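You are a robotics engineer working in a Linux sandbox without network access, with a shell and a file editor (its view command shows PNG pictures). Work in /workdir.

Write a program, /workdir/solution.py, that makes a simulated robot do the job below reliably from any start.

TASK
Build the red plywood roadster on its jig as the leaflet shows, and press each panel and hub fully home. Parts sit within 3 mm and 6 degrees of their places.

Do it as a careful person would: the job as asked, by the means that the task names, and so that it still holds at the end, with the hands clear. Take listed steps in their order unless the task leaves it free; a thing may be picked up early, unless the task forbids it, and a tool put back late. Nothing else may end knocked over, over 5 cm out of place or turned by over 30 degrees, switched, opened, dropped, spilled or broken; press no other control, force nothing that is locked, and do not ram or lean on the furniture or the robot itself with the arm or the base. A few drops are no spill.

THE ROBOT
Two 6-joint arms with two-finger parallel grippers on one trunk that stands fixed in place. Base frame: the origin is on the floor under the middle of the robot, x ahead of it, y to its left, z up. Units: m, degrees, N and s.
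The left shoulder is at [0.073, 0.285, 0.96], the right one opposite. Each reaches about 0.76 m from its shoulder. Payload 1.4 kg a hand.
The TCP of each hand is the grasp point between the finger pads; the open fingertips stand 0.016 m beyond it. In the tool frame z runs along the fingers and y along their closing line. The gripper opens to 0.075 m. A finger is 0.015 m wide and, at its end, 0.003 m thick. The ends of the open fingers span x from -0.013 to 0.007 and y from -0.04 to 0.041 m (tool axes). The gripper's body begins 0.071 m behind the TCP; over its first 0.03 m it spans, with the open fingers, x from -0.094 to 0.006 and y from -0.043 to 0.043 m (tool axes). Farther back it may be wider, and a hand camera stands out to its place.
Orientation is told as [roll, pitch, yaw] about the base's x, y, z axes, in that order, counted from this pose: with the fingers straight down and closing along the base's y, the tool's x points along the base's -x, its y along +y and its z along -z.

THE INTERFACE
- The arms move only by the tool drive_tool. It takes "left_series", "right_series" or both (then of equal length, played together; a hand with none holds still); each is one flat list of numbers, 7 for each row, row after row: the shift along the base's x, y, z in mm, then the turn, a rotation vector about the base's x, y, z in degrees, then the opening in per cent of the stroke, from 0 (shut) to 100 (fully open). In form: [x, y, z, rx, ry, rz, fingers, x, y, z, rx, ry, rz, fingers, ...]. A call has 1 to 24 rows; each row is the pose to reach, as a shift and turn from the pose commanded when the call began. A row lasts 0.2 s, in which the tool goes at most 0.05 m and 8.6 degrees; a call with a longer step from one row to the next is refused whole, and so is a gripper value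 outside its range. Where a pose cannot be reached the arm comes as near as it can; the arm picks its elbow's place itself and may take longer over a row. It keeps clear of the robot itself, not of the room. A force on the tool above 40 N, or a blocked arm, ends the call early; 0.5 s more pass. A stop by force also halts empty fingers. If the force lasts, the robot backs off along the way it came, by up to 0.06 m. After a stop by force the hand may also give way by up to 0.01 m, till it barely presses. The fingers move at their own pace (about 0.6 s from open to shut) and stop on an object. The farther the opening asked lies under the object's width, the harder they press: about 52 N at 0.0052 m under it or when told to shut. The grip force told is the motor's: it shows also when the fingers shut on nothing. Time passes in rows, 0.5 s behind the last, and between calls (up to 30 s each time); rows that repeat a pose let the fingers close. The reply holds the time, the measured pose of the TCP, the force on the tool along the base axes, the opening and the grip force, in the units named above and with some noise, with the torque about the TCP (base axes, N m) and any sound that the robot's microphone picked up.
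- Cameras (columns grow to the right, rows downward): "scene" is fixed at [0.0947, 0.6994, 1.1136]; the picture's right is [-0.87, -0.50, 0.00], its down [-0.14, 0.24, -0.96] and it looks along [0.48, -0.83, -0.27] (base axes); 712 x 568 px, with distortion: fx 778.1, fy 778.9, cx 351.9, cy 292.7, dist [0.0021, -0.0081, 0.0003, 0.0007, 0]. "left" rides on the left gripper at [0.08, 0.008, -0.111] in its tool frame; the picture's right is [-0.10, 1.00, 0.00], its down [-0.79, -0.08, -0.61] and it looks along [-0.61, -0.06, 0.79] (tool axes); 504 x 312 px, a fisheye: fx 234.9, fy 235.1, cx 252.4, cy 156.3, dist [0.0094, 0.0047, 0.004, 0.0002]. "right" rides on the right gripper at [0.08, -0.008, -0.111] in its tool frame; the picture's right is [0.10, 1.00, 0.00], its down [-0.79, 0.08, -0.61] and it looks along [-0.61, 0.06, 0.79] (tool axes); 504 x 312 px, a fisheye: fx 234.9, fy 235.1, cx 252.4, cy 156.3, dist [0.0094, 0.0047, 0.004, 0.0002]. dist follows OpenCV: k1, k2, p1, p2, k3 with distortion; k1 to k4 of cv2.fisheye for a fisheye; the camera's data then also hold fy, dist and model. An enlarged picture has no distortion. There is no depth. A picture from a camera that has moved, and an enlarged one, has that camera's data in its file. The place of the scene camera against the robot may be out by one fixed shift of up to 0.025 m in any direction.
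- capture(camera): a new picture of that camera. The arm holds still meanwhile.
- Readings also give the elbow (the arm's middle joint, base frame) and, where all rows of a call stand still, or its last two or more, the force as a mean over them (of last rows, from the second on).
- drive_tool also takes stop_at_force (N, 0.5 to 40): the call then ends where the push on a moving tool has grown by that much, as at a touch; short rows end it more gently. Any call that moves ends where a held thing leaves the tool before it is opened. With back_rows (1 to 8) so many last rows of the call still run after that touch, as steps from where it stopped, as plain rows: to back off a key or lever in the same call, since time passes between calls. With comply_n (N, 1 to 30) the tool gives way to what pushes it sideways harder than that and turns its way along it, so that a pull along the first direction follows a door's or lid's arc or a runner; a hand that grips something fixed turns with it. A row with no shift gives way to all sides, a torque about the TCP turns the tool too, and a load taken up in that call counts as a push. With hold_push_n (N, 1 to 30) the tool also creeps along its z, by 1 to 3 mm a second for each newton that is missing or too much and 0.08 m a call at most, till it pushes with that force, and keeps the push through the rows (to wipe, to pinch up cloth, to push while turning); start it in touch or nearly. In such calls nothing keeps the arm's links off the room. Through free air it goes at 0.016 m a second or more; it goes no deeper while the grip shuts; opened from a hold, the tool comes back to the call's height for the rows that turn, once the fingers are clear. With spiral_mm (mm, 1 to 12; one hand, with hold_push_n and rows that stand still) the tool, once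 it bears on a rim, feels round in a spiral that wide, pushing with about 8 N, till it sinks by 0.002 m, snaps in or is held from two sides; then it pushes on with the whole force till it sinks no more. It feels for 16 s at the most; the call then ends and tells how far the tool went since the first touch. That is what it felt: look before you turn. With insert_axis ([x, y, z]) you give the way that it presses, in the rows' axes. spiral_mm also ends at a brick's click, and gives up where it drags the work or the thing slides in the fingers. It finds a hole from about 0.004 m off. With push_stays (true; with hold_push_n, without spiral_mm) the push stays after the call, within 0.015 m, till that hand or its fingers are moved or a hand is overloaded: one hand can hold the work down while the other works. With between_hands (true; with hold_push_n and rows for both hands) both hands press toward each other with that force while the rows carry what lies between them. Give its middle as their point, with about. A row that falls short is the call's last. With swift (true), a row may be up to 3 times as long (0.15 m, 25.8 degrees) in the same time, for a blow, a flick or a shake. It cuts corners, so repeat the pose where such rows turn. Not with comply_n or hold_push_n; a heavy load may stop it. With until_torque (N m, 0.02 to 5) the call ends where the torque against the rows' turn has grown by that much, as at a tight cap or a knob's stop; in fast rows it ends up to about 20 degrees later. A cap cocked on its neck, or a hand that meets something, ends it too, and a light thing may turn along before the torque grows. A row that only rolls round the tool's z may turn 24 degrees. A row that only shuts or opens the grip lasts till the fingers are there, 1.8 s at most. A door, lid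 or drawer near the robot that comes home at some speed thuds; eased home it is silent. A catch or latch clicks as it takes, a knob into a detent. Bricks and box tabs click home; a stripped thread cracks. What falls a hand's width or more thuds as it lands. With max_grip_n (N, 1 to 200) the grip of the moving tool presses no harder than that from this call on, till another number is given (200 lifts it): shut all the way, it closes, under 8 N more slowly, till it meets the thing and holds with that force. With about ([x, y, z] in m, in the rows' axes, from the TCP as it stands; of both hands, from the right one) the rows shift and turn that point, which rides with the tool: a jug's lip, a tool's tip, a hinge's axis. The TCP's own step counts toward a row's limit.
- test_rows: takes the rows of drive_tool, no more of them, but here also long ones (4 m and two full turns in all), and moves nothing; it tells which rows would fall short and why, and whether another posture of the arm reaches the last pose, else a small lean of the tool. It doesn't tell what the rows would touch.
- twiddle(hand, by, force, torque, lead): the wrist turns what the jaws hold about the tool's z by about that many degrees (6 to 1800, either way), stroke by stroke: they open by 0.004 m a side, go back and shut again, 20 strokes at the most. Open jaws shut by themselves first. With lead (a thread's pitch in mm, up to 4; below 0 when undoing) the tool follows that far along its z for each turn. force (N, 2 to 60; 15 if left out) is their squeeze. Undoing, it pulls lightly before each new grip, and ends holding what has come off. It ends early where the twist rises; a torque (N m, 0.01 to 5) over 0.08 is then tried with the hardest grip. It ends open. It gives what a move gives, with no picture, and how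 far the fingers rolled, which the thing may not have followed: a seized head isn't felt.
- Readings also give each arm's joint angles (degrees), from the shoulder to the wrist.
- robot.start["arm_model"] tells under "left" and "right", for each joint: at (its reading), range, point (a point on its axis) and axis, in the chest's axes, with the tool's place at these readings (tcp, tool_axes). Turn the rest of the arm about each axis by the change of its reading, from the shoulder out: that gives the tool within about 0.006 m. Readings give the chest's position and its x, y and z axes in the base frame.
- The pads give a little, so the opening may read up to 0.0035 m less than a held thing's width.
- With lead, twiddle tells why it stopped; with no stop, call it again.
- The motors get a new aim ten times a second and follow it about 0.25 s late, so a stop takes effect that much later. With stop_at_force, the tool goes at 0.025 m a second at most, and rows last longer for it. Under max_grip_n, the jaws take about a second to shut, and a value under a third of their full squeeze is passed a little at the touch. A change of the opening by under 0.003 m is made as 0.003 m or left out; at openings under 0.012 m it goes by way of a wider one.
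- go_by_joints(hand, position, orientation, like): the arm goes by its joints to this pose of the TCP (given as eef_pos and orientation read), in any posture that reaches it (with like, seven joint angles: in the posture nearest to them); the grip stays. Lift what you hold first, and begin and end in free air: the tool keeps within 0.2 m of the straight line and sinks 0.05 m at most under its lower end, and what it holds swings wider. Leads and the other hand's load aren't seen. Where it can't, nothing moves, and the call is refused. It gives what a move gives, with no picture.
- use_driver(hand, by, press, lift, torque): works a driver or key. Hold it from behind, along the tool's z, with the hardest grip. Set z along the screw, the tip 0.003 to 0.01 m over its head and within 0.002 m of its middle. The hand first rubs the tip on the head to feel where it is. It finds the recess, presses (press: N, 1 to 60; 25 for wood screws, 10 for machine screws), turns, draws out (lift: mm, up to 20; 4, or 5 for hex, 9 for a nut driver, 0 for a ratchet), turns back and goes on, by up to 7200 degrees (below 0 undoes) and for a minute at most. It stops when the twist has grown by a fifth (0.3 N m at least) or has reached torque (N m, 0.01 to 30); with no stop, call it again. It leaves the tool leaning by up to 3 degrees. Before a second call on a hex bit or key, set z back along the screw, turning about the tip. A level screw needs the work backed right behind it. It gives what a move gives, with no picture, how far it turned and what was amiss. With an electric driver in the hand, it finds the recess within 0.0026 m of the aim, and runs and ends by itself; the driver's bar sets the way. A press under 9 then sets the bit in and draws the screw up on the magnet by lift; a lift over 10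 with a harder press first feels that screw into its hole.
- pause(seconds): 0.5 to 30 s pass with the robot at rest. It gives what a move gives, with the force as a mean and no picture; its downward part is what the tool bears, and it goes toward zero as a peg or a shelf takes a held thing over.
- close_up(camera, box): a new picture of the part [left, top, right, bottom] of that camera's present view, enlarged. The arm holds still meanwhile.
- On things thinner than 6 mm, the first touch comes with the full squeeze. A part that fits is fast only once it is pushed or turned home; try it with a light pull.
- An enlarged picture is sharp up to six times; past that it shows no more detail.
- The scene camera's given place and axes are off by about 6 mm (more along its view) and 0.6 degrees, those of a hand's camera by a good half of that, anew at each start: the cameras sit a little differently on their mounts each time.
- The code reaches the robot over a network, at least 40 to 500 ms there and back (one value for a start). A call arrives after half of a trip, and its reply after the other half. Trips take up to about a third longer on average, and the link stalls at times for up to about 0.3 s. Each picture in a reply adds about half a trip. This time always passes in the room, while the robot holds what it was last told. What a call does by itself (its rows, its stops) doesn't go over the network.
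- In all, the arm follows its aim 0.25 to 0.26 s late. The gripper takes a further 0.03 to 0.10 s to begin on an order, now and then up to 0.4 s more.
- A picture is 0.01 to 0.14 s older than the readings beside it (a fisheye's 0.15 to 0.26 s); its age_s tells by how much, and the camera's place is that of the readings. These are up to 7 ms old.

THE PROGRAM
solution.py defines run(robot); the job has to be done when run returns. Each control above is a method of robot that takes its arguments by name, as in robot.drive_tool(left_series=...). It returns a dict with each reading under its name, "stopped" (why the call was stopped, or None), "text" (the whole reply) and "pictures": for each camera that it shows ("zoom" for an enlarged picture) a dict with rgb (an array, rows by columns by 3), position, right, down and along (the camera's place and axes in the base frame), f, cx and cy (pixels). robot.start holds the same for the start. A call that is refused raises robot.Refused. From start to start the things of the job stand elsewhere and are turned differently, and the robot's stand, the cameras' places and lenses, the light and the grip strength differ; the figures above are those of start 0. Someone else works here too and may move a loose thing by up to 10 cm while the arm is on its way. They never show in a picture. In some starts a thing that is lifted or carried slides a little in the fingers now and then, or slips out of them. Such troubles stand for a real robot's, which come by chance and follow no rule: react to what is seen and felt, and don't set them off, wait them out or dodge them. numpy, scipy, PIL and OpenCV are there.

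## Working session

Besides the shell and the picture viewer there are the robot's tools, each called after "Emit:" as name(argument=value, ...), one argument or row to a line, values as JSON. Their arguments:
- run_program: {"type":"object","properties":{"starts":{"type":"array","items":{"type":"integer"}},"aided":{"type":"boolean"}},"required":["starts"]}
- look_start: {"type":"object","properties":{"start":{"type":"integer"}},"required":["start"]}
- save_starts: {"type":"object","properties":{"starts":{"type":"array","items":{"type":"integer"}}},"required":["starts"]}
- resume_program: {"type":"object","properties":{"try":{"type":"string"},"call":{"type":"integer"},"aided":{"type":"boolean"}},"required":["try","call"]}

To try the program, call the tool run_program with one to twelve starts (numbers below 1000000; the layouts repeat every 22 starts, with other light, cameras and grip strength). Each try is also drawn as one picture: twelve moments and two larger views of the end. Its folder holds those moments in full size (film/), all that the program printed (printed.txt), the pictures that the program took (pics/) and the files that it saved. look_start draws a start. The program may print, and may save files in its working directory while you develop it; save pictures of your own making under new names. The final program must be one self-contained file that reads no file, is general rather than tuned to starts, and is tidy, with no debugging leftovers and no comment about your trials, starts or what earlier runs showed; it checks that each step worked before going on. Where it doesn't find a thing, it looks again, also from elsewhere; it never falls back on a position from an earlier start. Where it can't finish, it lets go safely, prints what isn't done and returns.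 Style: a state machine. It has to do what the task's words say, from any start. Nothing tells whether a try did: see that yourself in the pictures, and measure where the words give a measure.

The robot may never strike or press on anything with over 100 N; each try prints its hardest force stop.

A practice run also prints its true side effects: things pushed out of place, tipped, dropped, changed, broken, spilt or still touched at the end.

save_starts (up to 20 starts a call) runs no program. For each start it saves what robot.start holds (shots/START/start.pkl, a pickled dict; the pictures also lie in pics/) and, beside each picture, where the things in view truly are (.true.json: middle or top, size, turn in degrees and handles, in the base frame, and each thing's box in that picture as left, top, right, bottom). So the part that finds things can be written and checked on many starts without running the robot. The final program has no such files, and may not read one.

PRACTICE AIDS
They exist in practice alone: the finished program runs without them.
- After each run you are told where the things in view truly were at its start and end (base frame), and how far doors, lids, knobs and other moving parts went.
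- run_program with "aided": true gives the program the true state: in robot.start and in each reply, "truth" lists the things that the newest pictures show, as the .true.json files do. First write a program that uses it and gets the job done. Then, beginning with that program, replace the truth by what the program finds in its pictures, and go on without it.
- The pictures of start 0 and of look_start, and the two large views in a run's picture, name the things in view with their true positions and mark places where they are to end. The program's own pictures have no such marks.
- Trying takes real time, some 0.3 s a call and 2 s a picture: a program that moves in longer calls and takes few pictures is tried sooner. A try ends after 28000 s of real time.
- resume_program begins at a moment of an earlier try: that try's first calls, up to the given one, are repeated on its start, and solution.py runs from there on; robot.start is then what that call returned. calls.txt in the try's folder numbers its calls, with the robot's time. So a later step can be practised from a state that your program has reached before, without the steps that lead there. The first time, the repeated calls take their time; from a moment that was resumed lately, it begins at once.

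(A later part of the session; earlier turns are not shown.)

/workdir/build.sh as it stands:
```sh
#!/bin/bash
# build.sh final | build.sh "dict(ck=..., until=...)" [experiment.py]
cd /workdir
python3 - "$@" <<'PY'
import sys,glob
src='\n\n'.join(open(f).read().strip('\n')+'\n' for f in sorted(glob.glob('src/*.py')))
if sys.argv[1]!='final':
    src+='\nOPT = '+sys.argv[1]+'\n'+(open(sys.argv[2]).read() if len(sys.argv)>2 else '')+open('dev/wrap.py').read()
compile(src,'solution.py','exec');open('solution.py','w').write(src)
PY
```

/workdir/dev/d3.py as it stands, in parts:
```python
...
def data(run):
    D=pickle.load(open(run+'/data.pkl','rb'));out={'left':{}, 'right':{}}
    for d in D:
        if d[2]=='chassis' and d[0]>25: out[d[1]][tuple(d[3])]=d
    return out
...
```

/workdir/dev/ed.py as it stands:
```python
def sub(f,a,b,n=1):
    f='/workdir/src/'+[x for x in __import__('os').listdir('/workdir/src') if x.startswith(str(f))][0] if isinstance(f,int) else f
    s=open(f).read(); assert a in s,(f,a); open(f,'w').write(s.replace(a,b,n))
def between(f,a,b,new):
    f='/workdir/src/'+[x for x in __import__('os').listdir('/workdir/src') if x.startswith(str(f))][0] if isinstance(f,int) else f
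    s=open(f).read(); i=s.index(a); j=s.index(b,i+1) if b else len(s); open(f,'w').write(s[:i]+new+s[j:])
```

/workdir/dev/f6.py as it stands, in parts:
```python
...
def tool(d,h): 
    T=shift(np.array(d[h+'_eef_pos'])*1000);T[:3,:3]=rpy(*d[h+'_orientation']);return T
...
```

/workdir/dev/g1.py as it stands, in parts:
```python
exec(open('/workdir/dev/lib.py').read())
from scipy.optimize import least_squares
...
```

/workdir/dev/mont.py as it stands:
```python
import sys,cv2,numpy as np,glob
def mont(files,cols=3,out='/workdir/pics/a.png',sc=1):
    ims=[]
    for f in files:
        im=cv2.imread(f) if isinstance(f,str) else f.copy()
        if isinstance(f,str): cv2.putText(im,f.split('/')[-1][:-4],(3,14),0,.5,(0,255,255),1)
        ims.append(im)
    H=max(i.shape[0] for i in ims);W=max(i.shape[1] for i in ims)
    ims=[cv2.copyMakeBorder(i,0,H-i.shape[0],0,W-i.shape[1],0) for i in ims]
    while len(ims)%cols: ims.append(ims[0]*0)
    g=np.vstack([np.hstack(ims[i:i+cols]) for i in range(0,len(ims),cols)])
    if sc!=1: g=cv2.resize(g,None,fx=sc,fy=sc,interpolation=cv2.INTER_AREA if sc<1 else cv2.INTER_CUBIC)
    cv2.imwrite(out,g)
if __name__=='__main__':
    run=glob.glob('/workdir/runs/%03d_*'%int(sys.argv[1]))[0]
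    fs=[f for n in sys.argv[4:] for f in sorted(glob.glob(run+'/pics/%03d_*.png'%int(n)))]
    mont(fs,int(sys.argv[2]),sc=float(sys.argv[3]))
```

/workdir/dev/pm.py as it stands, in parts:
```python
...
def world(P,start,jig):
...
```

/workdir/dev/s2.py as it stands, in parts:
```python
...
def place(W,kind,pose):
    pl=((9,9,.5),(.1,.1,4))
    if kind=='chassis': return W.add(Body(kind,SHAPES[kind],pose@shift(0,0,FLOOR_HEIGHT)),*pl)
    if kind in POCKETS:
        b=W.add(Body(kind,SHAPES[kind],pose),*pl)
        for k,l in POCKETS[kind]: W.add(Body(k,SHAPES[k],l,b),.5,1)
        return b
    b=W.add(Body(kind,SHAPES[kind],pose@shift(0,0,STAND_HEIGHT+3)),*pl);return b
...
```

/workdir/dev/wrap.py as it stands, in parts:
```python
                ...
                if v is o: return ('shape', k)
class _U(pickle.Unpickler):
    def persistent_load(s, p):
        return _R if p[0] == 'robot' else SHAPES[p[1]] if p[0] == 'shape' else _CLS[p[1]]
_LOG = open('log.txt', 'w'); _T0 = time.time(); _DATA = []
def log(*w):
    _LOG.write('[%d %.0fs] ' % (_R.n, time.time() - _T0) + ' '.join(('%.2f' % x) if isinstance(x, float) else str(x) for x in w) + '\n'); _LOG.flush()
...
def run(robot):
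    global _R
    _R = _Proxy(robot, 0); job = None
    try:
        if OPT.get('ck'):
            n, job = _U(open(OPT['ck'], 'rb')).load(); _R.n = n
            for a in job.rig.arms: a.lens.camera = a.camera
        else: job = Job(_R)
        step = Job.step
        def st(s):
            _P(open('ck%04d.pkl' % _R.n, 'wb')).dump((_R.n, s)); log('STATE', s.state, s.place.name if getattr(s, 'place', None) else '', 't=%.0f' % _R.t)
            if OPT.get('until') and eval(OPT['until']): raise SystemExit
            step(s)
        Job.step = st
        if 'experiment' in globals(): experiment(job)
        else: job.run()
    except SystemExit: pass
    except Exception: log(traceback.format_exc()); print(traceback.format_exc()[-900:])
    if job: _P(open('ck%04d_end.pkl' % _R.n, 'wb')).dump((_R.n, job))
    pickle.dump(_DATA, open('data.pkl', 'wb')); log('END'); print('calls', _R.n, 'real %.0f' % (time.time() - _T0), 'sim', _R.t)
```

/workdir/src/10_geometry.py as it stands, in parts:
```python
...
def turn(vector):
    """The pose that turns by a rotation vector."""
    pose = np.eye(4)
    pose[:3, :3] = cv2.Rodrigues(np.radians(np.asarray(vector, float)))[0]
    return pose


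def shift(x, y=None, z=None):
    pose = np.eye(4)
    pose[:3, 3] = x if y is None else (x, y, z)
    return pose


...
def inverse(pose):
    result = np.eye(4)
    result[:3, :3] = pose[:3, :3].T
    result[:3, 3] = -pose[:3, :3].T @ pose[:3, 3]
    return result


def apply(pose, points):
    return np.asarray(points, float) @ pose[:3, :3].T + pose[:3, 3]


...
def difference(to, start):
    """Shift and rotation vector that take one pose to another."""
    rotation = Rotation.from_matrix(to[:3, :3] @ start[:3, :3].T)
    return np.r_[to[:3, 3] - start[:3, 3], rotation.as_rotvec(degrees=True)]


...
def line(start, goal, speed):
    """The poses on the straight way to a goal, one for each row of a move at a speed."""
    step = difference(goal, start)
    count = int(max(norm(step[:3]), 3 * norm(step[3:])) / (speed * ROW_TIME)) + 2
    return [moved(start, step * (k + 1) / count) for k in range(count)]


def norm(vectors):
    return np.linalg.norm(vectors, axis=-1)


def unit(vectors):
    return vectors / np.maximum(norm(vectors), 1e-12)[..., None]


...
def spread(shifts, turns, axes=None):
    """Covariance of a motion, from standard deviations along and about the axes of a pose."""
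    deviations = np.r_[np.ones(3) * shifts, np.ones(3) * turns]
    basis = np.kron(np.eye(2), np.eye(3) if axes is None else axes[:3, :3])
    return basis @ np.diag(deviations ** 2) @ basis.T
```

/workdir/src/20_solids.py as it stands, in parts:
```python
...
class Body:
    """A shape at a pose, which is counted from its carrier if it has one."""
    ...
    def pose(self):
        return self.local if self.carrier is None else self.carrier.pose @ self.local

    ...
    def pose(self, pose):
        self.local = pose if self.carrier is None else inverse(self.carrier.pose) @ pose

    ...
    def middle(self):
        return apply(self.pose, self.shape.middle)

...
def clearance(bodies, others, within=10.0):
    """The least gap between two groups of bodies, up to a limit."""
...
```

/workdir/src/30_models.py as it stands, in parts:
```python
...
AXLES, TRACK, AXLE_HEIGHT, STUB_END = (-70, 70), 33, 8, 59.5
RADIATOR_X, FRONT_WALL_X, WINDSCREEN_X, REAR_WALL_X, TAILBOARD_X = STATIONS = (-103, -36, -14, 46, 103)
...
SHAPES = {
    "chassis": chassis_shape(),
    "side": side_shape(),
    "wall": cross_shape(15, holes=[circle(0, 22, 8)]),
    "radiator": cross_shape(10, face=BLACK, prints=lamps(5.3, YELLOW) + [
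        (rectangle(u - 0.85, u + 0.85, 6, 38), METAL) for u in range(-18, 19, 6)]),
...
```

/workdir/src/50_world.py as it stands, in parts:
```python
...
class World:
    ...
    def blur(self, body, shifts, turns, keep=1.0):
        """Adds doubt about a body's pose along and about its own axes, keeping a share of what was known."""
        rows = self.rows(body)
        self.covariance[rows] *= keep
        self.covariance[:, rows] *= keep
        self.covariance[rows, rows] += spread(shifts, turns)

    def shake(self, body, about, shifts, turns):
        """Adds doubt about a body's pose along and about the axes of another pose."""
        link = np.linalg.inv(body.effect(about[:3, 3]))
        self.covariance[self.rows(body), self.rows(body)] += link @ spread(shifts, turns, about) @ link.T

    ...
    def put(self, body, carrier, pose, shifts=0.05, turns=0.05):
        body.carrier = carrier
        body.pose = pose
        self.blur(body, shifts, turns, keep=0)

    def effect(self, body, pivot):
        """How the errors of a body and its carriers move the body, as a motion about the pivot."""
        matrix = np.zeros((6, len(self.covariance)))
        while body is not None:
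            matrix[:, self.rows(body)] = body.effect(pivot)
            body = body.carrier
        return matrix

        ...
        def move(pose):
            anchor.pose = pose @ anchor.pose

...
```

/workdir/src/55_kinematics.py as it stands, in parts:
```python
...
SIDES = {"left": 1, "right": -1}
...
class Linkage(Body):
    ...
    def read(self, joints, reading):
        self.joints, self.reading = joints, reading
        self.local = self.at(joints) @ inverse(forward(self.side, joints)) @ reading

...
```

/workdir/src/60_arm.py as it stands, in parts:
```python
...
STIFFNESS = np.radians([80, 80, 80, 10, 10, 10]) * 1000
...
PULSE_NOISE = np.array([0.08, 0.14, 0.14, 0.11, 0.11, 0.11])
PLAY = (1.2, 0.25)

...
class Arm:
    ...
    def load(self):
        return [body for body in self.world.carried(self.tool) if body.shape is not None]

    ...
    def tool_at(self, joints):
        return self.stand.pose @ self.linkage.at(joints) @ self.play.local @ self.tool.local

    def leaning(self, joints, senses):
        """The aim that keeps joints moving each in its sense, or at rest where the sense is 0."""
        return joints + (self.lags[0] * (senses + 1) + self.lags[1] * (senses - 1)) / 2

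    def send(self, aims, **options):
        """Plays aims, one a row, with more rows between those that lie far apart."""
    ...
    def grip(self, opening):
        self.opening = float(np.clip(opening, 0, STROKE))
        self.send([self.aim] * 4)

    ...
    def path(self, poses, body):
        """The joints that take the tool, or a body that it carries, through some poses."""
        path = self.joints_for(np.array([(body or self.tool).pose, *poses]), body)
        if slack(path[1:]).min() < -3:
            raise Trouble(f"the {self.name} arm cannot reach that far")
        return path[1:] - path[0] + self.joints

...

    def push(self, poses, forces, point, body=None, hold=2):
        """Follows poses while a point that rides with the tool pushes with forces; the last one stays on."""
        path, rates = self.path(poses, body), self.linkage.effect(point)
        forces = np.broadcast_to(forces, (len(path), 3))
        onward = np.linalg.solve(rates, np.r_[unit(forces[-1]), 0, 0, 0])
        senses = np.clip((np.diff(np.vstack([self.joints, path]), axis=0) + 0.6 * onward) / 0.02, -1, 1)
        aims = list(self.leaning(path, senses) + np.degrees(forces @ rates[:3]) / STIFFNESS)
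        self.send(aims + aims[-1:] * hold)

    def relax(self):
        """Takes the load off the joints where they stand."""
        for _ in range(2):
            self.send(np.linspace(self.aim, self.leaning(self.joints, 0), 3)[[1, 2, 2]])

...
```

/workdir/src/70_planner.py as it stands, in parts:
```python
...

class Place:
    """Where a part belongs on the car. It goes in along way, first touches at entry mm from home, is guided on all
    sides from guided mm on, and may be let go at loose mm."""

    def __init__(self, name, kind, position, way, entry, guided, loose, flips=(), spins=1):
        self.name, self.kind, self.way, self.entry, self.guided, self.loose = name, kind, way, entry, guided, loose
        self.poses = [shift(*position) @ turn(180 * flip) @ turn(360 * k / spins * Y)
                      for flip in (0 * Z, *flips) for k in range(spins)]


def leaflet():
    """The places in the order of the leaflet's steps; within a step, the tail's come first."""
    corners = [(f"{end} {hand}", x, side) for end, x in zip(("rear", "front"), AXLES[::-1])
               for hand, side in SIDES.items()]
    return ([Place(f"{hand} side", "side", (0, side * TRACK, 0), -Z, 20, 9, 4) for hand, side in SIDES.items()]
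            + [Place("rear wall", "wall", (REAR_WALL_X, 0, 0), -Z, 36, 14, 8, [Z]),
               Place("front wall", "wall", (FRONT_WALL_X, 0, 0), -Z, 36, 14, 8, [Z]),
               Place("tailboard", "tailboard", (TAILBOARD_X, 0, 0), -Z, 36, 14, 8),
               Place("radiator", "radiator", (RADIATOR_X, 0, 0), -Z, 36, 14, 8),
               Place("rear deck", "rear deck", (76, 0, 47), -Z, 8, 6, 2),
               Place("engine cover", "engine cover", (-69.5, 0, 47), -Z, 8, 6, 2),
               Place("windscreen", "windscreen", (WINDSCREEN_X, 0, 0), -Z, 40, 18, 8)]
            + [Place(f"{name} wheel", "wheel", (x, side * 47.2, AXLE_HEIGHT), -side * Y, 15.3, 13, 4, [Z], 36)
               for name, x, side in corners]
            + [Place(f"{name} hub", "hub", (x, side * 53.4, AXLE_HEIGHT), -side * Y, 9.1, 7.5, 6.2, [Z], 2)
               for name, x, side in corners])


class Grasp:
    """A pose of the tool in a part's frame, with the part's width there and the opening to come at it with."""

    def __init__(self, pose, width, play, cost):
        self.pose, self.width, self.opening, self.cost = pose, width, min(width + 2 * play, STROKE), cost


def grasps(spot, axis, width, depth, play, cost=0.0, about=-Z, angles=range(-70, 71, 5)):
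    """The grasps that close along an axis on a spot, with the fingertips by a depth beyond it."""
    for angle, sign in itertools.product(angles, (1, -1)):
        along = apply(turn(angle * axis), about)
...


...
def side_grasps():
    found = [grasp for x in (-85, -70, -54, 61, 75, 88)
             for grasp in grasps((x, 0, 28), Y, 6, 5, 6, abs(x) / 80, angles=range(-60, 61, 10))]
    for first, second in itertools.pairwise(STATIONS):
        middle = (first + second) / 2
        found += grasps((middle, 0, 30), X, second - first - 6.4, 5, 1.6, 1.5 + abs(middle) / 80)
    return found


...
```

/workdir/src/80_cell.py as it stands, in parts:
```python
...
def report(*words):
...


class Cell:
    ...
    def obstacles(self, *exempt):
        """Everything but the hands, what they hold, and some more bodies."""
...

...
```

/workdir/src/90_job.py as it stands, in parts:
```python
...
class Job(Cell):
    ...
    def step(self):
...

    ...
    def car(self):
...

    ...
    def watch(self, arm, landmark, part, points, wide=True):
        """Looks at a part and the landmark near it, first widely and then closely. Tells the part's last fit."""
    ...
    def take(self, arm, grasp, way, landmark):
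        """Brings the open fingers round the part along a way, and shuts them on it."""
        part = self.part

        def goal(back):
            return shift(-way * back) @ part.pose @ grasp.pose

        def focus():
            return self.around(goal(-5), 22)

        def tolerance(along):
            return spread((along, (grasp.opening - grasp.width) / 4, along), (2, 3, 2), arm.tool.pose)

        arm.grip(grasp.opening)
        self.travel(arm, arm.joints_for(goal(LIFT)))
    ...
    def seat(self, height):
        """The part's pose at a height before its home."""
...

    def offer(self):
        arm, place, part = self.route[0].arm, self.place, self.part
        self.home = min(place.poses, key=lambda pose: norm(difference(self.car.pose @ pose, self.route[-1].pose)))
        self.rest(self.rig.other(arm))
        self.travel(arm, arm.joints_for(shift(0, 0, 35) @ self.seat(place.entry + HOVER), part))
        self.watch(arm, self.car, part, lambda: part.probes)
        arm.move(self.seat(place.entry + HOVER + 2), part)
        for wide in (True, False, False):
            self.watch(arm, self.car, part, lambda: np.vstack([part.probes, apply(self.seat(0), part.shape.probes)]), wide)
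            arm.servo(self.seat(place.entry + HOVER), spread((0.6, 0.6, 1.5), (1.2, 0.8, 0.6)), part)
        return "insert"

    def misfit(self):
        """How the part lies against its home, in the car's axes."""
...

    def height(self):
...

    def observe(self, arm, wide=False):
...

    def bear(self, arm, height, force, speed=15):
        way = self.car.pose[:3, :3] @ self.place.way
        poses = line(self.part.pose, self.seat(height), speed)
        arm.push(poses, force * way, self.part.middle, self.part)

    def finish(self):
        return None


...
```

```bash
cd /workdir; cut -c1-170 runs/014_start0/log.txt | sed 's/ sd \[.*//' ; grep -E '==|!!|servo' runs/014_start3/log.txt
```

```text
[0 0s] STATE begin  t=0
[7 11s]   see jaws Z q0.87 s193  [ 1.9 -0.5 -2.2  0.  -0.2 -0.1]
[9 12s]   see jaws Z q0.67 s166  [-0.6 -0.  -0.6  0.2  0.4  0.2]
[11 14s]   see jaws Z q0.55 s176  [-0.4 -0.  -0.3  0.1  0.  -0. ]
[14 17s]   see chassis F q0.76 s197  [-5.8 10.3 -6.6  2.1 -2.7 -2. ]
[14 17s]   see wheel rack F q0.78 s58  [-0.6  0.3 -1.5  0.3 -0.  -0.2]
[14 17s]   see rear deck F q0.51 s43 BAD [ 0.3  0.1  0.6 -0.1 -0.1  0. ]
[16 22s]   see jaws Z q0.84 s194  [-0.1  3.2  3.7  0.4 -0.3  0.2]
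[18 23s]   see jaws Z q0.69 s164  [-0.7 -0.1 -0.5 -0.2  0.4 -0.2]
[20 24s]   see jaws Z q0.53 s155  [-0.3  0.  -0.4 -0.   0.   0.1]
[23 27s]   see chassis F q0.76 s234  [ 1.7  0.2 -0.9 -0.1  0.1 -0. ]
[23 27s]   see wheel rack F q0.64 s162  [-0.   0.4  0.6 -0.2 -0.   0. ]
[23 27s]   see rear deck F q0.78 s101  [-0.   0.3 -0.2  0.   0.   0.3]
[23 28s]   see panel rack F q0.85 s44  [ 0.9  0.2  0.2  0.   0.1 -0.1]
[23 28s]   see side rack F q0.69 s67  [ 0.1 -0.  -0.8 -0.   0.1 -0.1]
[23 28s] chassis [502. -51. 766.] 0.20
[23 28s] wheel rack [ 412. -276.  740.] 1.10
[23 28s] rear deck [ 538. -266.  757.] 23.40
[23 28s] panel rack [440. 194. 740.] -7.40
[23 28s] side rack [592. 190. 740.] 16.90
[23 28s] engine cover [ 674. -228.  757.] -19.40
[23 28s] STATE choose  t=39
[23 28s] left side 3.90 ['left', 'left']
[23 28s] STATE pick left side t=39
[27 33s]   see side rack F q0.75 s268  [ 0.6 -1.2  0.2 -0.5 -0.3 -0.3]
[27 33s]   see side F q0.55 s74  [ 0.   0.2  0.2  0.  -0.4 -0. ]
[28 34s]   see side rack Z q0.82 s189  [ 0.2 -0.2  0.3 -0.  -0.1  0.1]
[28 34s]   see side Z q0.48 s145  [ 0.   0.8  0.4  0.8 -0.6 -0. ]
[30 36s]   see side rack Z q0.72 s257  [-0.4  0.2  0.  -0.3 -0.1  0.1]
[30 36s]   see side Z q0.59 s120  [ 0.  -0.  -0.   0.  -0.2 -0. ]
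[30 36s]   servo l [ 0.2 -0.2 -0.5 -0.  -0.5 -0.2] -> [ 0.2 -0.2 -0.5 -0.  -0.5 -0.2] n 0 r 0.3
[35 40s]   servo l [-1.7  0.7 -3.2  0.1  0.4 -0.2] -> [ 0.2 -0.3  0.3 -0.2 -0.1 -0. ] n 4 r 0.4
[36 41s]   see side rack Z q0.67 s231  [-0.5 -0.9 -0.4 -0.3 -0.  -0. ]
[36 41s]   see side Z q0.62 s129  [-0.   0.  -0.  -0.  -0.1 -0. ]
[36 41s]   servo l [-0.1 -0.7 -0.4 -0.5 -0.1 -0.1] -> [-0.1 -0.7 -0.4 -0.5 -0.1 -0.1] n 0 r 0.8
[37 43s] width 5.10 6
[40 49s]   see side F q0.73 s42  [ 0.5 -1.5 -0.2 -0.5 -0.4  0.1]
[41 50s]   see side Z q0.64 s103  [ 0.2 -0.5 -0.4 -0.1  0.1  0. ]
[41 50s] STATE carry left side t=70
[41 50s] held off plan by [-2.26  0.14  2.08 -0.18  1.27 -0.15]
[41 50s] ['left', 'left'] 1.54
[41 50s] STATE offer left side t=70
[42 52s] !! drive_tool stopped in row 8 (left hand): the held thing left the tool; the commanded pose is now the measured one ['stopped in row 8 (left hand): the held thi
[42 52s] Traceback (most recent call last):
  File "solution.py", line 1744, in run
    if 'experiment' in globals(): experiment(job)
                                  ~~~~~~~~~~^^^^^
  File "solution.py", line 1651, in experiment
    while job.state!='insert': job.step()
                               ~~~~~~~~^^
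  File "solution.py", line 1742, in st
    step(s)
    ~~~~^^^
  File "solution.py", line 1506, in step
    self.state = getattr(self, self.state)()
                 ~~~~~~~~~~~~~~~~~~~~~~~~~^^
  File "solution.py", line 1616, in offer
    self.travel(arm, arm.joints_for(shift(0, 0, 35) @ self.seat(place.entry + HOVER), part))
    ~~~~~~~~~~~^^^^^^^^^^^^^^^^^^^^^^^^^^^^^^^^^^^^^^^^^^^^^^^^^^^^^^^^^^^^^^^^^^^^^^^^^^^^^
  File "solution.py", line 1422, in travel
    arm.glide(min(options, key=lambda option: option[0])[1][::-2][::-1])
    ~~~~~~~~~^^^^^^^^^^^^^^^^^^^^^^^^^^^^^^^^^^^^^^^^^^^^^^^^^^^^^^^^^^^
  File "solution.py", line 1060, in glide
    self.send(aims + [aims[-1]] * 3 + [self.leaning(path[-1], 0)] * 2)
    ~~~~~~~~~^^^^^^^^^^^^^^^^^^^^^^^^^^^^^^^^^^^^^^^^^^^^^^^^^^^^^^^^^
  File "solution.py", line 1726, in _sd
    q0 = s.joints; _send(s, aims, **k); _DATA.append((_R.n, s.name, 'send', q0, np.array(aims), s.joints, s.force))
                   ~~~~~^^^^^^^^^^^^^^
  File "solution.py", line 1038, in send
    raise Trouble(f"the {self.name} arm stopped: {reply['stopped'] or reply['text'].splitlines()[0]}")
<run_path>.Trouble: the left arm stopped: stopped in row 8 (left hand): the held thing left the tool; the commanded pose is now the measured one

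[42 52s] END
[31 35s]   servo l [ 1.2  1.2 -3.9  0.1 -0.6  0. ] -> [-1.5 -0.1 -2.2 -0.2 -0.1 -0. ] n 1 r 0.9
[37 40s]   servo l [-0.8  0.2  1.5 -0.2 -0.   0.1] -> [ 0.3 -0.6  1.  -0.3 -0.3 -0.1] n 5 r 1.0
[40 43s]   servo l [ 0.6  0.3  0.5 -0.7 -0.8 -0. ] -> [ 0.  -0.2 -0.1  0.1 -0.7  0.1] n 2 r 0.5
[60 71s]   servo l [ 3.4  2.2 -1.2 -0.4 -0.2  0.4] -> [-0.  -0.8 -1.5 -0.3 -0.2  0.1] n 8 r 1.7
[69 81s]   servo l [-1.  -1.3 -0.7 -0.4 -0.2  0.4] -> [ 0.3 -0.5  1.7 -0.4 -0.3 -0.1] n 8 r 1.6
[73 85s]   servo l [ 0.9 -0.2  2.  -0.5 -0.3  0. ] -> [ 0.   0.2 -0.4 -0.3 -0.1 -0. ] n 3 r 0.5
[74 86s] == hover read [-0.  -0.2 24.4  0.3  0.1  0. ] seen [ 0.7  0.6 24.4  0.3 -0.1  0.1] F [ 2.1 -3.3  1.5] w 4.90
[76 89s] == entry read [-3.   0.8 10.1  0.2  0.7 -0.1] seen [-2.5  0.4 11.8  0.2 -0.1  0.1] F [ 0.35 -0.99  1.93] w 4.90
[78 92s] == guided read [-1.6  1.8  9.6  0.2  0.   0.2] seen [-2.4  0.3 10.7  0.2 -0.5  0.1] F [-4.35  3.45  7.17] w 4.90
[80 95s] == home2 read [-1.9  0.2 10.5  0.1 -0.4  0.1] seen [-2.4  0.3 11.   0.2 -0.6  0.1] F [-5.58  4.22  7.26] w 4.90
[82 98s] == home5 read [-2.6  0.2 10.1  0.4 -0.2  0. ] seen [-2.4  0.2 11.   0.3 -0.6  0.1] F [-8.23  6.67  9.83] w 4.90
[84 102s] == home10 read [-3.4  1.1  9.   0.3  0.1  0. ] seen [-2.4  0.2 11.   0.1 -0.6  0.1] F [-6.24  5.82 16.39] w 4.90
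[86 105s] == home15 read [-4.   0.8  8.1  0.   1.2 -0.1] seen [-2.4  0.2 10.7  0.1 -0.5  0.1] F [-5.25  5.02 20.97] w 4.90
[88 108s] == home20 read [-7.3  0.9  5.3 -0.6  2.5 -0.1] seen [-2.4  0.2 10.5  0.1 -0.5  0. ] F [-3.15  4.27 25.05] w 4.90
[89 110s] !! drive_tool stopped in row 4 (left hand): the arm was blocked; the commanded pose is now the measured one ['stops so far: 1', 'stopped in row 4 (left hand): the arm was blocked; the commanded pose is now the measured one']
```

```bash
cd /workdir && python3 dev/mont.py 14 3 0.75 36 40 41 >/dev/null; python3 - <<'E'
import cv2,glob,numpy as np,pickle
import sys;sys.path.insert(0,'/workdir/dev')
from mont import mont
r='runs/014_start0/'
fs=sorted(glob.glob(r+'film/*'));print(fs)
mont([r+'v0036.jpg',r+'v0041.jpg',cv2.resize(cv2.imread(fs[-1]),None,fx=.8,fy=.8),cv2.resize(cv2.imread(fs[-2]),None,fx=.8,fy=.8)],2,'m.png',.8)
np.set_printoptions(precision=1,suppress=True,linewidth=200)
for d in pickle.load(open('runs/014_start3/data.pkl','rb')):
    if d[2]=='send' and d[0]>74: print(d[0],d[5],d[4][-1]-d[5],d[6])
E
tail -3 runs/014_start0/calls.txt
```

```text
['runs/014_start0/film/00_0s.png', 'runs/014_start0/film/01_6s.png', 'runs/014_start0/film/02_14s.png', 'runs/014_start0/film/03_23s.png', 'runs/014_start0/film/04_30s.png', 'runs/014_start0/film/05_38s.png', 'runs/014_start0/film/06_50s.png', 'runs/014_start0/film/07_57s.png', 'runs/014_start0/film/08_63s.png', 'runs/014_start0/film/09_68s.png', 'runs/014_start0/film/10_74s.png', 'runs/014_start0/film/11_74s.png']
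75 [ 47.6  53.1  63.8  51.4 102.2  44.6] [ 0.   1.6  1.1 -1.3 -0.7 -0.8] [ 0.3 -1.   1.9]
77 [ 47.3  53.2  64.   51.1 102.   44.5] [-0.2  3.   1.3 -1.5 -1.5 -1.2] [-4.3  3.5  7.2]
79 [ 47.3  53.3  63.9  51.1 101.9  44.4] [-0.6  3.6 -0.  -2.  -1.9 -1.2] [-5.6  4.2  7.3]
81 [ 47.3  53.9  62.8  52.1 101.8  44.4] [-0.7  4.4  0.3 -1.6 -2.9 -1.3] [-8.2  6.7  9.8]
83 [ 47.1  54.2  62.4  52.6 101.2  44.2] [-0.5  6.4  2.2  0.5 -4.  -1.2] [-6.2  5.8 16.4]
85 [46.6 55.5 60.1 54.8 99.7 43.9] [-0.1  7.6  3.5  1.  -4.3 -1.1] [-5.2  5.  21. ]
87 [45.9 56.8 58.1 56.8 97.  43.5] [ 0.1  9.3  4.4  2.5 -4.  -0.9] [-3.1  4.3 25.1]
40 70.5 s capture
41 70.8 s close_up
42 73.7 s drive_toolTraceback (most recent call last):
  File "/workdir/dev/mont.py", line 17, in <module>
    mont(fs,int(sys.argv[2]),sc=float(sys.argv[3]))
    ~~~~^^^^^^^^^^^^^^^^^^^^^^^^^^^^^^^^^^^^^^^^^^^
  File "/workdir/dev/mont.py", line 8, in mont
    H=max(i.shape[0] for i in ims);W=max(i.shape[1] for i in ims)
ValueError: max() iterable argument is empty
```

View /workdir/m.png

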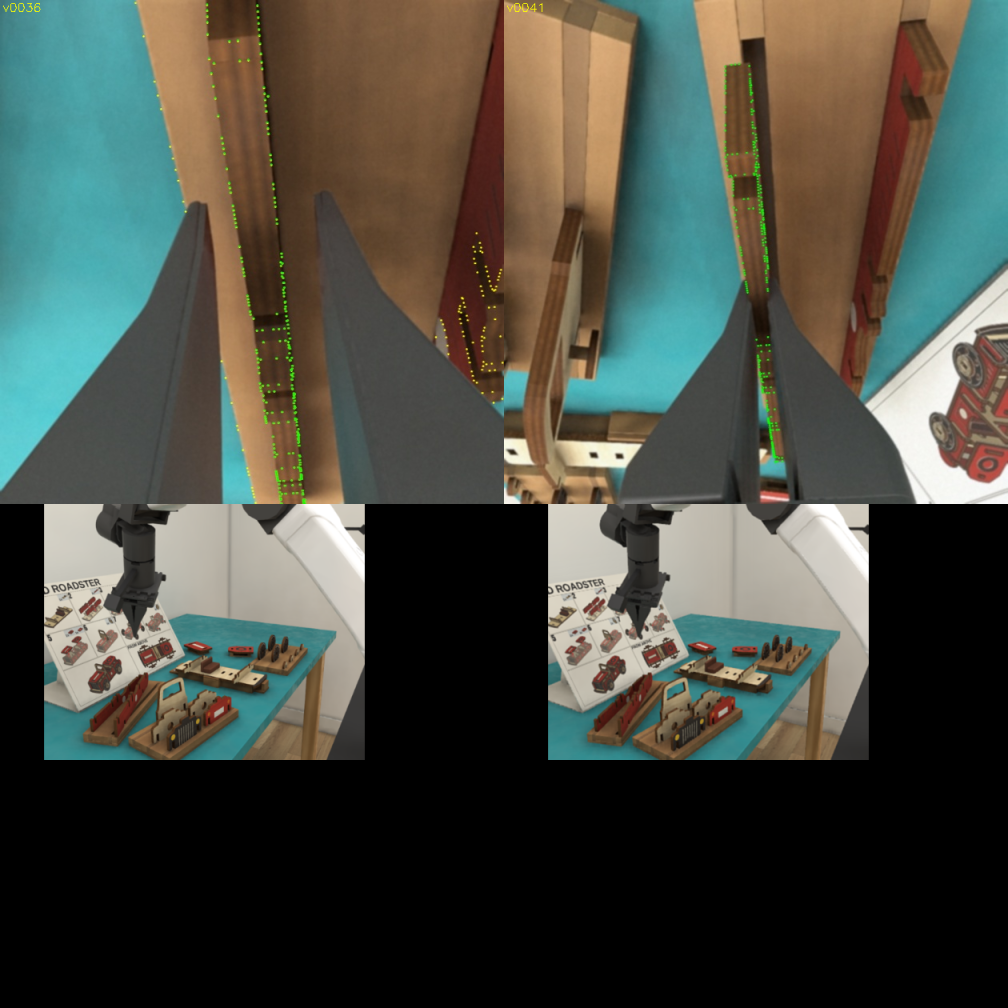

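```bash
cd /workdir && python3 - <<'E'
exec(open('/workdir/dev/ed.py').read())
sub('dev/wrap.py',"log(traceback.format_exc()); print(traceback.format_exc()[-900:])","log(traceback.format_exc()); print(traceback.format_exc().splitlines()[-1][:200])")
open('dev/lib.py','a').write('''
class _U(pickle.Unpickler):
    def persistent_load(s,p): return None if p[0]=='robot' else SHAPES[p[1]] if p[0]=='shape' else globals()[p[1]]
def ck(f): return _U(open(f,'rb')).load()
''')
E
cat > dev/d6.py <<'E'
exec(open('/workdir/dev/lib.py').read())
n,job=ck('runs/014_start0/ck0041.pkl')
arm=job.route[0].arm
def g(path):
    for q in path[:9]:
        T=arm.tool_at(q);b=Body('s',job.part.shape,T@job.part.local);print(q.round(0),b.middle.round(0),round(clearance([b],job.obstacles(),60)))
    raise SystemExit
arm.glide=g
print(job.route[0].grasp.pose)
job.step()
E
python3 dev/d6.py
```

```text
[[ -0.95   0.     0.32 -59.08]
 [  0.     1.    -0.     0.14]
 [ -0.32  -0.    -0.95  40.76]
 [  0.     0.     0.     1.  ]]
[  6.  50.  65.  52.  73. -69.] [574. 183. 810.] 31
[  6.  48.  65.  52.  73. -69.] [579. 182. 828.] 35
[  6.  46.  65.  52.  73. -69.] [583. 182. 847.] 45
[  7.  44.  65.  52.  74. -65.] [586. 173. 866.] 60
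[  9.  42.  65.  52.  76. -60.] [588. 162. 886.] 60
[ 11.  39.  65.  52.  77. -55.] [589. 151. 907.] 60
[ 12.  38.  65.  52.  79. -49.] [589. 140. 923.] 60
[ 14.  37.  64.  52.  80. -44.] [587. 129. 925.] 60
[ 16.  37.  64.  52.  82. -39.] [584. 119. 927.] 60
```

```bash
cd /workdir && python3 - <<'E'
import pickle,numpy as np
np.set_printoptions(precision=1,suppress=True,linewidth=200)
for d in pickle.load(open('runs/014_start3/data.pkl','rb')):
    if d[2]=='send' and 47<d[0]<76: print(d[0],len(d[4]),'pulse',(d[4][0]-d[3]).round(2),'rest',(d[4][-1]-d[3]).round(2),'dq',d[5]-d[3])
E
grep -n "see" runs/014_start3/log.txt | tail -28 | cut -c1-120 | head -14; cat dev/e7.py | head -40
```

```text
50 10 pulse [-0.2  1.3  0.7 -1.2 -0.6 -0.1] rest [-0.5  2.   3.2 -5.8 -0.3 -0.1] dq [-0.2  2.4  3.  -5.2 -0.2  0.1]
53 4 pulse [-1.1  1.9 -0.1 -1.9 -0.   1.1] rest [-0.3 -0.  -0.1 -0.5 -0.  -0. ] dq [-0.2  0.1  0.  -0.4  0.   0.2]
54 4 pulse [-0.9  1.9 -0.1  1.6 -0.  -1.1] rest [-0.1 -0.1 -0.1 -0.1 -0.  -0.2] dq [-0.1  0.7 -0.1  0.4  0.  -0.3]
55 4 pulse [-0.9 -2.8 -0.1 -1.6 -0.   1.1] rest [-0.1 -0.7 -0.1 -0.3 -0.   0.1] dq [-0.2 -0.1  0.1 -0.1  0.   0.1]
56 4 pulse [ 0.1 -3.  -0.1 -1.7 -1.1 -0.1] rest [ 0.1 -0.7 -0.1 -0.3 -0.1 -0.1] dq [ 0.1  0.   0.   0.  -0.3  0. ]
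57 4 pulse [ 0.1 -3.2 -0.1 -1.8  1.4 -0.1] rest [ 0.1 -0.7 -0.1 -0.3  0.3 -0.1] dq [ 0.1 -0.3 -0.1 -0.4  0.3  0. ]
58 4 pulse [-0.9 -3.  -0.1  1.7 -0.  -1. ] rest [-0.  -0.3 -0.1  0.1 -0.  -0.1] dq [ 0.  -0.4  0.1  0.  -0.1  0. ]
59 4 pulse [-0.9  1.8 -0.1  1.8 -0.   1. ] rest [ 0.   0.1 -0.1  0.  -0.  -0. ] dq [-0.1  0.7 -0.1  0.6  0.   0.1]
60 4 pulse [ 0.1 -3.1 -0.1 -1.8 -1.  -1.1] rest [ 0.1 -0.6 -0.1 -0.5 -0.1 -0.2] dq [-0.1 -0.5  0.   0.  -0.1 -0.2]
62 4 pulse [ 0.6  1.4 -0.1 -1.7 -0.   1.8] rest [ 0.3 -0.1 -0.1 -0.3 -0.   0.6] dq [ 0.   0.  -0.1  0.   0.   0.5]
63 4 pulse [ 0.8  1.5 -0.1 -1.8 -0.   1.1] rest [ 0.3 -0.1 -0.1 -0.3 -0.   0. ] dq [ 0.3  0.2  0.1 -0.1  0.1  0. ]
64 4 pulse [ 0.1 -2.8 -0.1 -0.2  1.2  1.3] rest [ 0.1 -0.3 -0.1 -0.2  0.1  0.1] dq [ 0.  -0.3 -0.1  0.1  0.   0.2]
65 4 pulse [ 0.1  1.5 -0.1 -1.8  1.3 -1. ] rest [ 0.1 -0.  -0.1 -0.2  0.1 -0.1] dq [ 0.   0.1  0.  -0.1  0.1  0. ]
66 4 pulse [ 0.1  1.5 -0.1 -0.2  1.4 -1.1] rest [ 0.1 -0.  -0.1 -0.2  0.2 -0.1] dq [ 0.  -0.1  0.   0.   0.1 -0.2]
67 4 pulse [ 0.1  1.7 -0.1 -0.2 -0.9  1.2] rest [ 0.1 -0.  -0.1 -0.2 -0.1  0.1] dq [ 0.   0.1  0.1  0.  -0.1  0.2]
68 4 pulse [ 0.1  1.7 -0.1 -0.2 -0.9 -1.2] rest [ 0.1 -0.1 -0.1 -0.2 -0.1 -0.2] dq [-0.1  0.   0.   0.  -0.1 -0.4]
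69 4 pulse [ 0.1  1.8 -0.1 -0.2 -0.9  1.3] rest [ 0.1 -0.1 -0.1 -0.2 -0.1  0.1] dq [ 0.   0.3 -0.1  0.   0.   0.3]
71 4 pulse [ 0.1 -2.8 -0.1 -0.2  1.4  1. ] rest [ 0.1 -0.4 -0.1 -0.2  0.1 -0. ] dq [0.1 0.  0.  0.  0.2 0. ]
72 4 pulse [-0.9 -2.9 -0.1 -0.2 -0.   1.1] rest [-0.  -0.3 -0.1 -0.2 -0.  -0. ] dq [-0.1  0.   0.   0.   0.   0.2]
73 4 pulse [ 0.1 -3.  -0.1 -0.2 -1.  -1.1] rest [ 0.1 -0.3 -0.1 -0.2 -0.1 -0.3] dq [ 0.  -0.2  0.1  0.  -0.2 -0.2]
75 7 pulse [ 0.   1.9  1.8 -1.8 -1.2 -0.8] rest [ 0.   2.1  3.2 -3.6 -1.4 -0.9] dq [ 0.   0.5  2.1 -2.3 -0.7 -0.1]
52:[61 72s]   see chassis Z q0.90 s603  [-1.1 -0.5  0.1 -0.   0.   0.4] sd [0.1 0.1 0.1 0.1 0.1 0.1] 0.1s
53:[61 72s]   see side Z q0.81 s142  [-0.  0.  0.  0. -0. -0.] sd [0.1 0.  0.1 0.  0.1 0. ] 0.1s
55:[70 82s]   see chassis Z q0.89 s633  [ 0.6  0.6  0.1 -0.   0.   0.2] sd [0.1 0.1 0.1 0.1 0.1 0.1] 0.1s
56:[70 82s]   see side Z q0.81 s138  [ 0.   0.   0.1  0.  -0.  -0. ] sd [0.1 0.  0.1 0.  0.1 0. ] 0.1s
58:[74 86s]   see chassis Z q0.89 s630  [-0.7 -0.6  0.2 -0.  -0.  -0. ] sd [0.1 0.1 0.1 0.1 0.1 0.1] 0.1s
59:[74 86s]   see side Z q0.78 s138  [ 0.   0.1  0.2  0.  -0.2  0. ] sd [0.1 0.1 0.3 0.1 0.1 0. ] 0.1s
60:[74 86s] == hover read [-0.  -0.2 24.4  0.3  0.1  0. ] seen [ 0.7  0.6 24.4  0.3 -0.1  0.1] F [ 2.1 -3.3  1.5] w 4.90
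61:[76 89s]   see chassis Z q0.88 s625  [-0.8  0.2 -1.   0.   0.2 -0.2] sd [0.1 0.1 0.1 0.1 0.1 0.1] 0.2s
62:[76 89s]   see side Z q0.77 s141  [ 0.   0.   0.9  0.  -0.7  0. ] sd [0.1 0.1 0.3 0.1 0.1 0. ] 0.1s
63:[76 89s] == entry read [-3.   0.8 10.1  0.2  0.7 -0.1] seen [-2.5  0.4 11.8  0.2 -0.1  0.1] F [ 0.35 -0.99  1.93] w 4
64:[78 92s]   see chassis Z q0.88 s629  [ 1.   1.5 -1.  -0.1  0.2  0.1] sd [0.1 0.1 0.1 0.1 0.1 0.1] 0.2s
65:[78 92s]   see side Z q0.75 s140  [ 0.1 -0.1  0.2 -0.  -0.4 -0. ] sd [0.1 0.1 0.2 0.1 0.1 0. ] 0.1s
66:[78 92s] == guided read [-1.6  1.8  9.6  0.2  0.   0.2] seen [-2.4  0.3 10.7  0.2 -0.5  0.1] F [-4.35  3.45  7.17] w 
67:[80 95s]   see chassis Z q0.88 s614  [ 0.4 -0.  -0.2 -0.1  0.1  0. ] sd [0.1 0.1 0.1 0.1 0.1 0.1] 0.2s
def run(robot):
    b=B(robot);h='left';out=[];S={}
    def jump(p,R):
        r=robot.go_by_joints(hand=h,position=list(p/1000),orientation=eul(R));b.rec('go',r);S['p'],S['R']=p,R
        seq([ik(h,p,R)]*4,'rest')
    def seq(qs,tag,**k):
        rows=[]
        for q1 in qs:
            p1,R1=fk(h,q1)
            rows.append(list(p1-S['p'])+list(Rot.from_matrix(R1@S['R'].T).as_rotvec(degrees=True))+[0])
        r=b.rows(h,rows,**k);S['p'],S['R']=p1,R1
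        out.append(dict(tag=tag,qs=np.array(qs),pose=b.pose(h),qj=np.delete(r[h+'_joint angles'],2),t=r['time'],F=r.get(h+'_mean force',r[h+'_force']),T=r[h+'_torque'],stop=r['stopped'],text=r['text']))
        return r
    p,R=np.array([500,300,900.]),rpy(0,-25,0);q=ik(h,p,R);jump(p,R)
    for j,st,n in ((0,.1,12),(1,.2,22),(2,.2,20),(3,.2,20),(4,.2,14),(5,.3,9)):
        for k in list(range(1,n))+list(range(n,-n,-1))+list(range(-n,1,2)):
            e=np.zeros(6);e[j]=k*st;seq([q+e],('S',j))
    for tilt,xy in ((0,[450,470]),(35,[480,470])):
        R=rpy(0,-tilt,20);p=np.array(xy+[860.]);jump(p,R)
        seq([ik(h,p-[0,0,z],R) for z in (20,40,60,75,85,85,85)],'down')
        z=85
        for i in range(40):
            z+=3;r=seq([ik(h,p-[0,0,z],R)]*3,('push',tilt))
            if r['stopped'] or abs(out[-1]['F'][2])>30 or z>175: break
        while z>85:
            z-=6;r=seq([ik(h,p-[0,0,z],R)]*3,('back',tilt))
        seq([ik(h,p-[0,0,z],R) for z in (60,30,0)],'up')
    pickle.dump(out,open('out.pkl','wb'))
```

```bash
cd /workdir && python3 - <<'E'
exec(open('/workdir/dev/ed.py').read())
between(70,'class Place','class Grasp','''class Place:
    """Where a part belongs on the car. It goes in along way, and at each gate, so many mm from home, has to find a
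    slot by moving along an axis. It may be let go at loose mm."""

    def __init__(self, name, kind, position, way, gates, loose, flips=(), spins=1):
        self.name, self.kind, self.way, self.gates, self.entry, self.loose = name, kind, way, gates, gates[0][0], loose
        self.poses = [shift(*position) @ turn(180 * flip) @ turn(360 * k / spins * Y)
                      for flip in (0 * Z, *flips) for k in range(spins)]


def leaflet():
    """The places in the order of the leaflet's steps; within a step, the tail's come first."""
    corners = [(f"{end} {hand}", x, side) for end, x in zip(("rear", "front"), AXLES[::-1])
               for hand, side in SIDES.items()]
    crossing = [(36, Y), (14, X), (5, X)]
    return ([Place(f"{hand} side", "side", (0, side * TRACK, 0), -Z, [(20, Y), (11, X)], 2)
             for hand, side in SIDES.items()]
            + [Place("rear wall", "wall", (REAR_WALL_X, 0, 0), -Z, crossing, 2, [Z]),
               Place("front wall", "wall", (FRONT_WALL_X, 0, 0), -Z, crossing, 2, [Z]),
               Place("tailboard", "tailboard", (TAILBOARD_X, 0, 0), -Z, crossing, 2),
               Place("radiator", "radiator", (RADIATOR_X, 0, 0), -Z, crossing, 2),
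               Place("rear deck", "rear deck", (76, 0, 47), -Z, [(8, X)], 1),
               Place("engine cover", "engine cover", (-69.5, 0, 47), -Z, [(8, X)], 1),
               Place("windscreen", "windscreen", (WINDSCREEN_X, 0, 0), -Z, [(40, Y), (18, X), (5, X)], 2)]
            + [Place(f"{name} wheel", "wheel", (x, side * 47.2, AXLE_HEIGHT), -side * Y, [(15.3, X)], 2, [Z], 36)
               for name, x, side in corners]
            + [Place(f"{name} hub", "hub", (x, side * 53.4, AXLE_HEIGHT), -side * Y, [(9.1, X)], 6.2, [Z], 2)
               for name, x, side in corners])


''')
between(70,'    found = [grasp for x in (-85','    for first, second in itertools.pairwise(STATIONS)','''    found = [grasp for x, z in ((-85, 26), (-54, 26), (-25, 26), (0, 24), (61, 26), (88, 26))
             for grasp in grasps((x, 0, z), Y, 6, 6, 6, abs(x) / 40, angles=range(-60, 61, 10))]
''')
sub(70,'1.6, 1.5 + abs(middle) / 80)','1.6, 1.5 + abs(middle) / 40)')
between(60,'    def push(self','    def relax','''    def bearing(self, poses, force, body):
        """The aims that follow poses while the fingertips push with a force."""
        path, rates = self.path(poses, body), self.linkage.effect(apply(self.tool.pose, PINCH))
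        onward = np.linalg.solve(rates, np.r_[unit(force), 0, 0, 0])
        senses = np.clip((np.diff(np.vstack([path[:1], path]), axis=0) + 0.2 * onward) / 0.01, -1, 1)
        return list(self.leaning(path, senses) + np.degrees(force @ rates[:3]) / STIFFNESS)

''')
sub(60,'PLAY = (1.2, 0.25)','PLAY, PINCH = (1.2, 0.25), (1, 0, 11)')
between(90,'    def bear(self','    def finish','''    def bear(self, arm, height, force):
        """Takes the part down to a height, pushing with a force."""
        way = self.car.pose[:3, :3] @ self.place.way
        aims = arm.bearing(line(self.part.pose, self.seat(height), 15), force * way, self.part)
        arm.send(aims[1:] + aims[-1:] * 2)

    def sweep(self, arm, reach, drag, force):
        """Slides the part over its seat and on by a reach, under a push and against a drag, then pushes straight."""
        axes, middle = self.car.pose[:3, :3], self.seat(self.height())
        way, end = axes @ self.place.way, shift(axes @ reach) @ middle
        poses = [self.part.pose] + line(self.part.pose, middle, 8)[1:] * (norm(difference(middle, self.part.pose)) > 1) + line(middle, end, 5)
        aims = arm.bearing(poses, force * way + drag * unit(axes @ reach), self.part)[1:]
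        arm.send(aims + aims[-1:] * 2)
        return (end - self.part.pose)[:3, 3] @ unit(axes @ reach)

    def pass_gate(self, arm, gate, axis):
        self.bear(arm, gate - 3, 2)
        drag = 0.5
        for attempt in range(10):
            self.observe(arm)
            report("  gate", gate, self.misfit().round(1), arm.force)
            if self.height() < gate - 2:
                return True
            sense = -np.sign(self.misfit()[:3] @ axis)
            short = self.sweep(arm, sense * (1.5 + 0.3 * attempt) * axis, drag, 3)
            report("  swept", sense, drag, self.misfit().round(1), arm.force)
            self.bear(arm, min(gate - 1, self.height() - 2), 4)
            drag = np.clip(drag + 0.2 * short, 0, 3)
        return False

''')
sub(90,'spread((0.6, 0.6, 1.5), (1.2, 0.8, 0.6)), part)','spread((1.0, 0.9, 3), (1.2, 0.9, 0.7)), part, 5)')
sub(90,'for wide in (True, False, False):','for wide in (True, False):')
sub(90,'''        part = self.part
        return self.watch(''','''        part = self.part
        self.world.blur(arm.play, 0.8, 0.3)
        if part.carrier is arm.tool:
            self.world.shake(part, arm.tool.pose @ shift(PINCH), (0.3, 0.05, 0.3), (0.2, 0.7, 0.2))
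        return self.watch(''')
E
cat > dev/e10.py <<'E'
def st(job,arm,tag):
    a=job.misfit(); job.observe(arm); log('==',tag,'read',a.round(1),'seen',job.misfit().round(1),'F',arm.force,'w',arm.width,'grasp',difference(inverse(job.part.local),job.route[0].grasp.pose).round(1))
def experiment(job):
  for k in range(4):
    while job.state!='insert': job.step()
    arm=job.route[0].arm;p=job.place
    for gate,axis in p.gates:
        if not job.pass_gate(arm,gate,axis): raise SystemExit
    for F in (3,7,11,15,19):
        job.bear(arm,max(0,job.height()-3),F); st(job,arm,'home%d'%F)
    arm.relax(); st(job,arm,'relaxed')
    arm.grip(job.route[0].grasp.width+6); job.world.put(job.part,job.car,job.part.pose,1,1); arm.move(shift(0,0,45)@arm.tool.pose); job.observe(arm,True); log('== final',job.misfit())
    job.built[p]=job.part; job.state='choose'
E
./build.sh "dict(quiet=1)" dev/e10.py
```

```text
(no output)
```

Emit:
run_program(
  starts=[3],
)

```text
start 3: the program ran to its end; ended at 90 s after 58 calls; force stops 0; side effects: big side is still touched; picture: runs/015_start3/film.png
truly, at the start (base frame, m): black road wheel middle [0.39, -0.28, 0.775], turned -100.0 degrees; black road wheel middle [0.375, -0.368, 0.775], turned -100.0 degrees; black road wheel middle [0.432, -0.286, 0.775], turned -100.0 degrees; black road wheel middle [0.417, -0.375, 0.775], turned -100.0 degrees; red body side middle [0.539, 0.185, 0.767], turned -154.0 degrees; red body side middle [0.577, 0.204, 0.767], turned -154.0 degrees; black radiator middle [0.352, 0.206, 0.775], turned -100.0 degrees; red tailboard middle [0.335, 0.108, 0.775], turned -100.0 degrees; pale cross wall middle [0.39, 0.2, 0.775], turned -100.0 degrees; pale cross wall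 middle [0.372, 0.101, 0.775], turned -100.0 degrees; big windscreen middle [0.425, 0.143, 0.791], turned -100.0 degrees; striped engine cover middle [0.523, -0.329, 0.757], turned -109.0 degrees; red rear deck middle [0.607, -0.444, 0.757], turned -116.0 degrees; pale hub middle [0.356, -0.228, 0.76], turned 80.0 degrees; pale hub middle [0.346, -0.287, 0.76], turned 80.0 degrees; pale hub middle [0.336, -0.347, 0.76], turned 80.0 degrees
truly, at the end (base frame, m): black road wheel middle [0.39, -0.28, 0.775], turned -100.0 degrees; black road wheel middle [0.375, -0.368, 0.775], turned -100.0 degrees; black road wheel middle [0.432, -0.286, 0.775], turned -100.0 degrees; black road wheel middle [0.417, -0.375, 0.775], turned -100.0 degrees; red body side middle [0.462, -0.066, 0.797], turned -90.0 degrees; red body side middle [0.576, 0.204, 0.767], turned -153.0 degrees; black radiator middle [0.352, 0.206, 0.775], turned -100.0 degrees; red tailboard middle [0.335, 0.108, 0.775], turned -100.0 degrees; pale cross wall middle [0.39, 0.2, 0.775], turned -100.0 degrees; pale cross wall middle [0.372, 0.101, 0.775], turned -100.0 degrees; big windscreen middle [0.425, 0.143, 0.791], turned -100.0 degrees; striped engine cover middle [0.523, -0.329, 0.757], turned -109.0 degrees; red rear deck middle [0.607, -0.444, 0.757], turned -116.0 degrees; pale hub middle [0.356, -0.228, 0.76], turned 80.0 degrees; pale hub middle [0.346, -0.287, 0.76], turned 80.0 degrees; pale hub middle [0.336, -0.347, 0.76], turned 80.0 degrees
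TypeError: can't multiply sequence by non-int of type 'numpy.bool'
calls 58 real 74 sim 90.3
```

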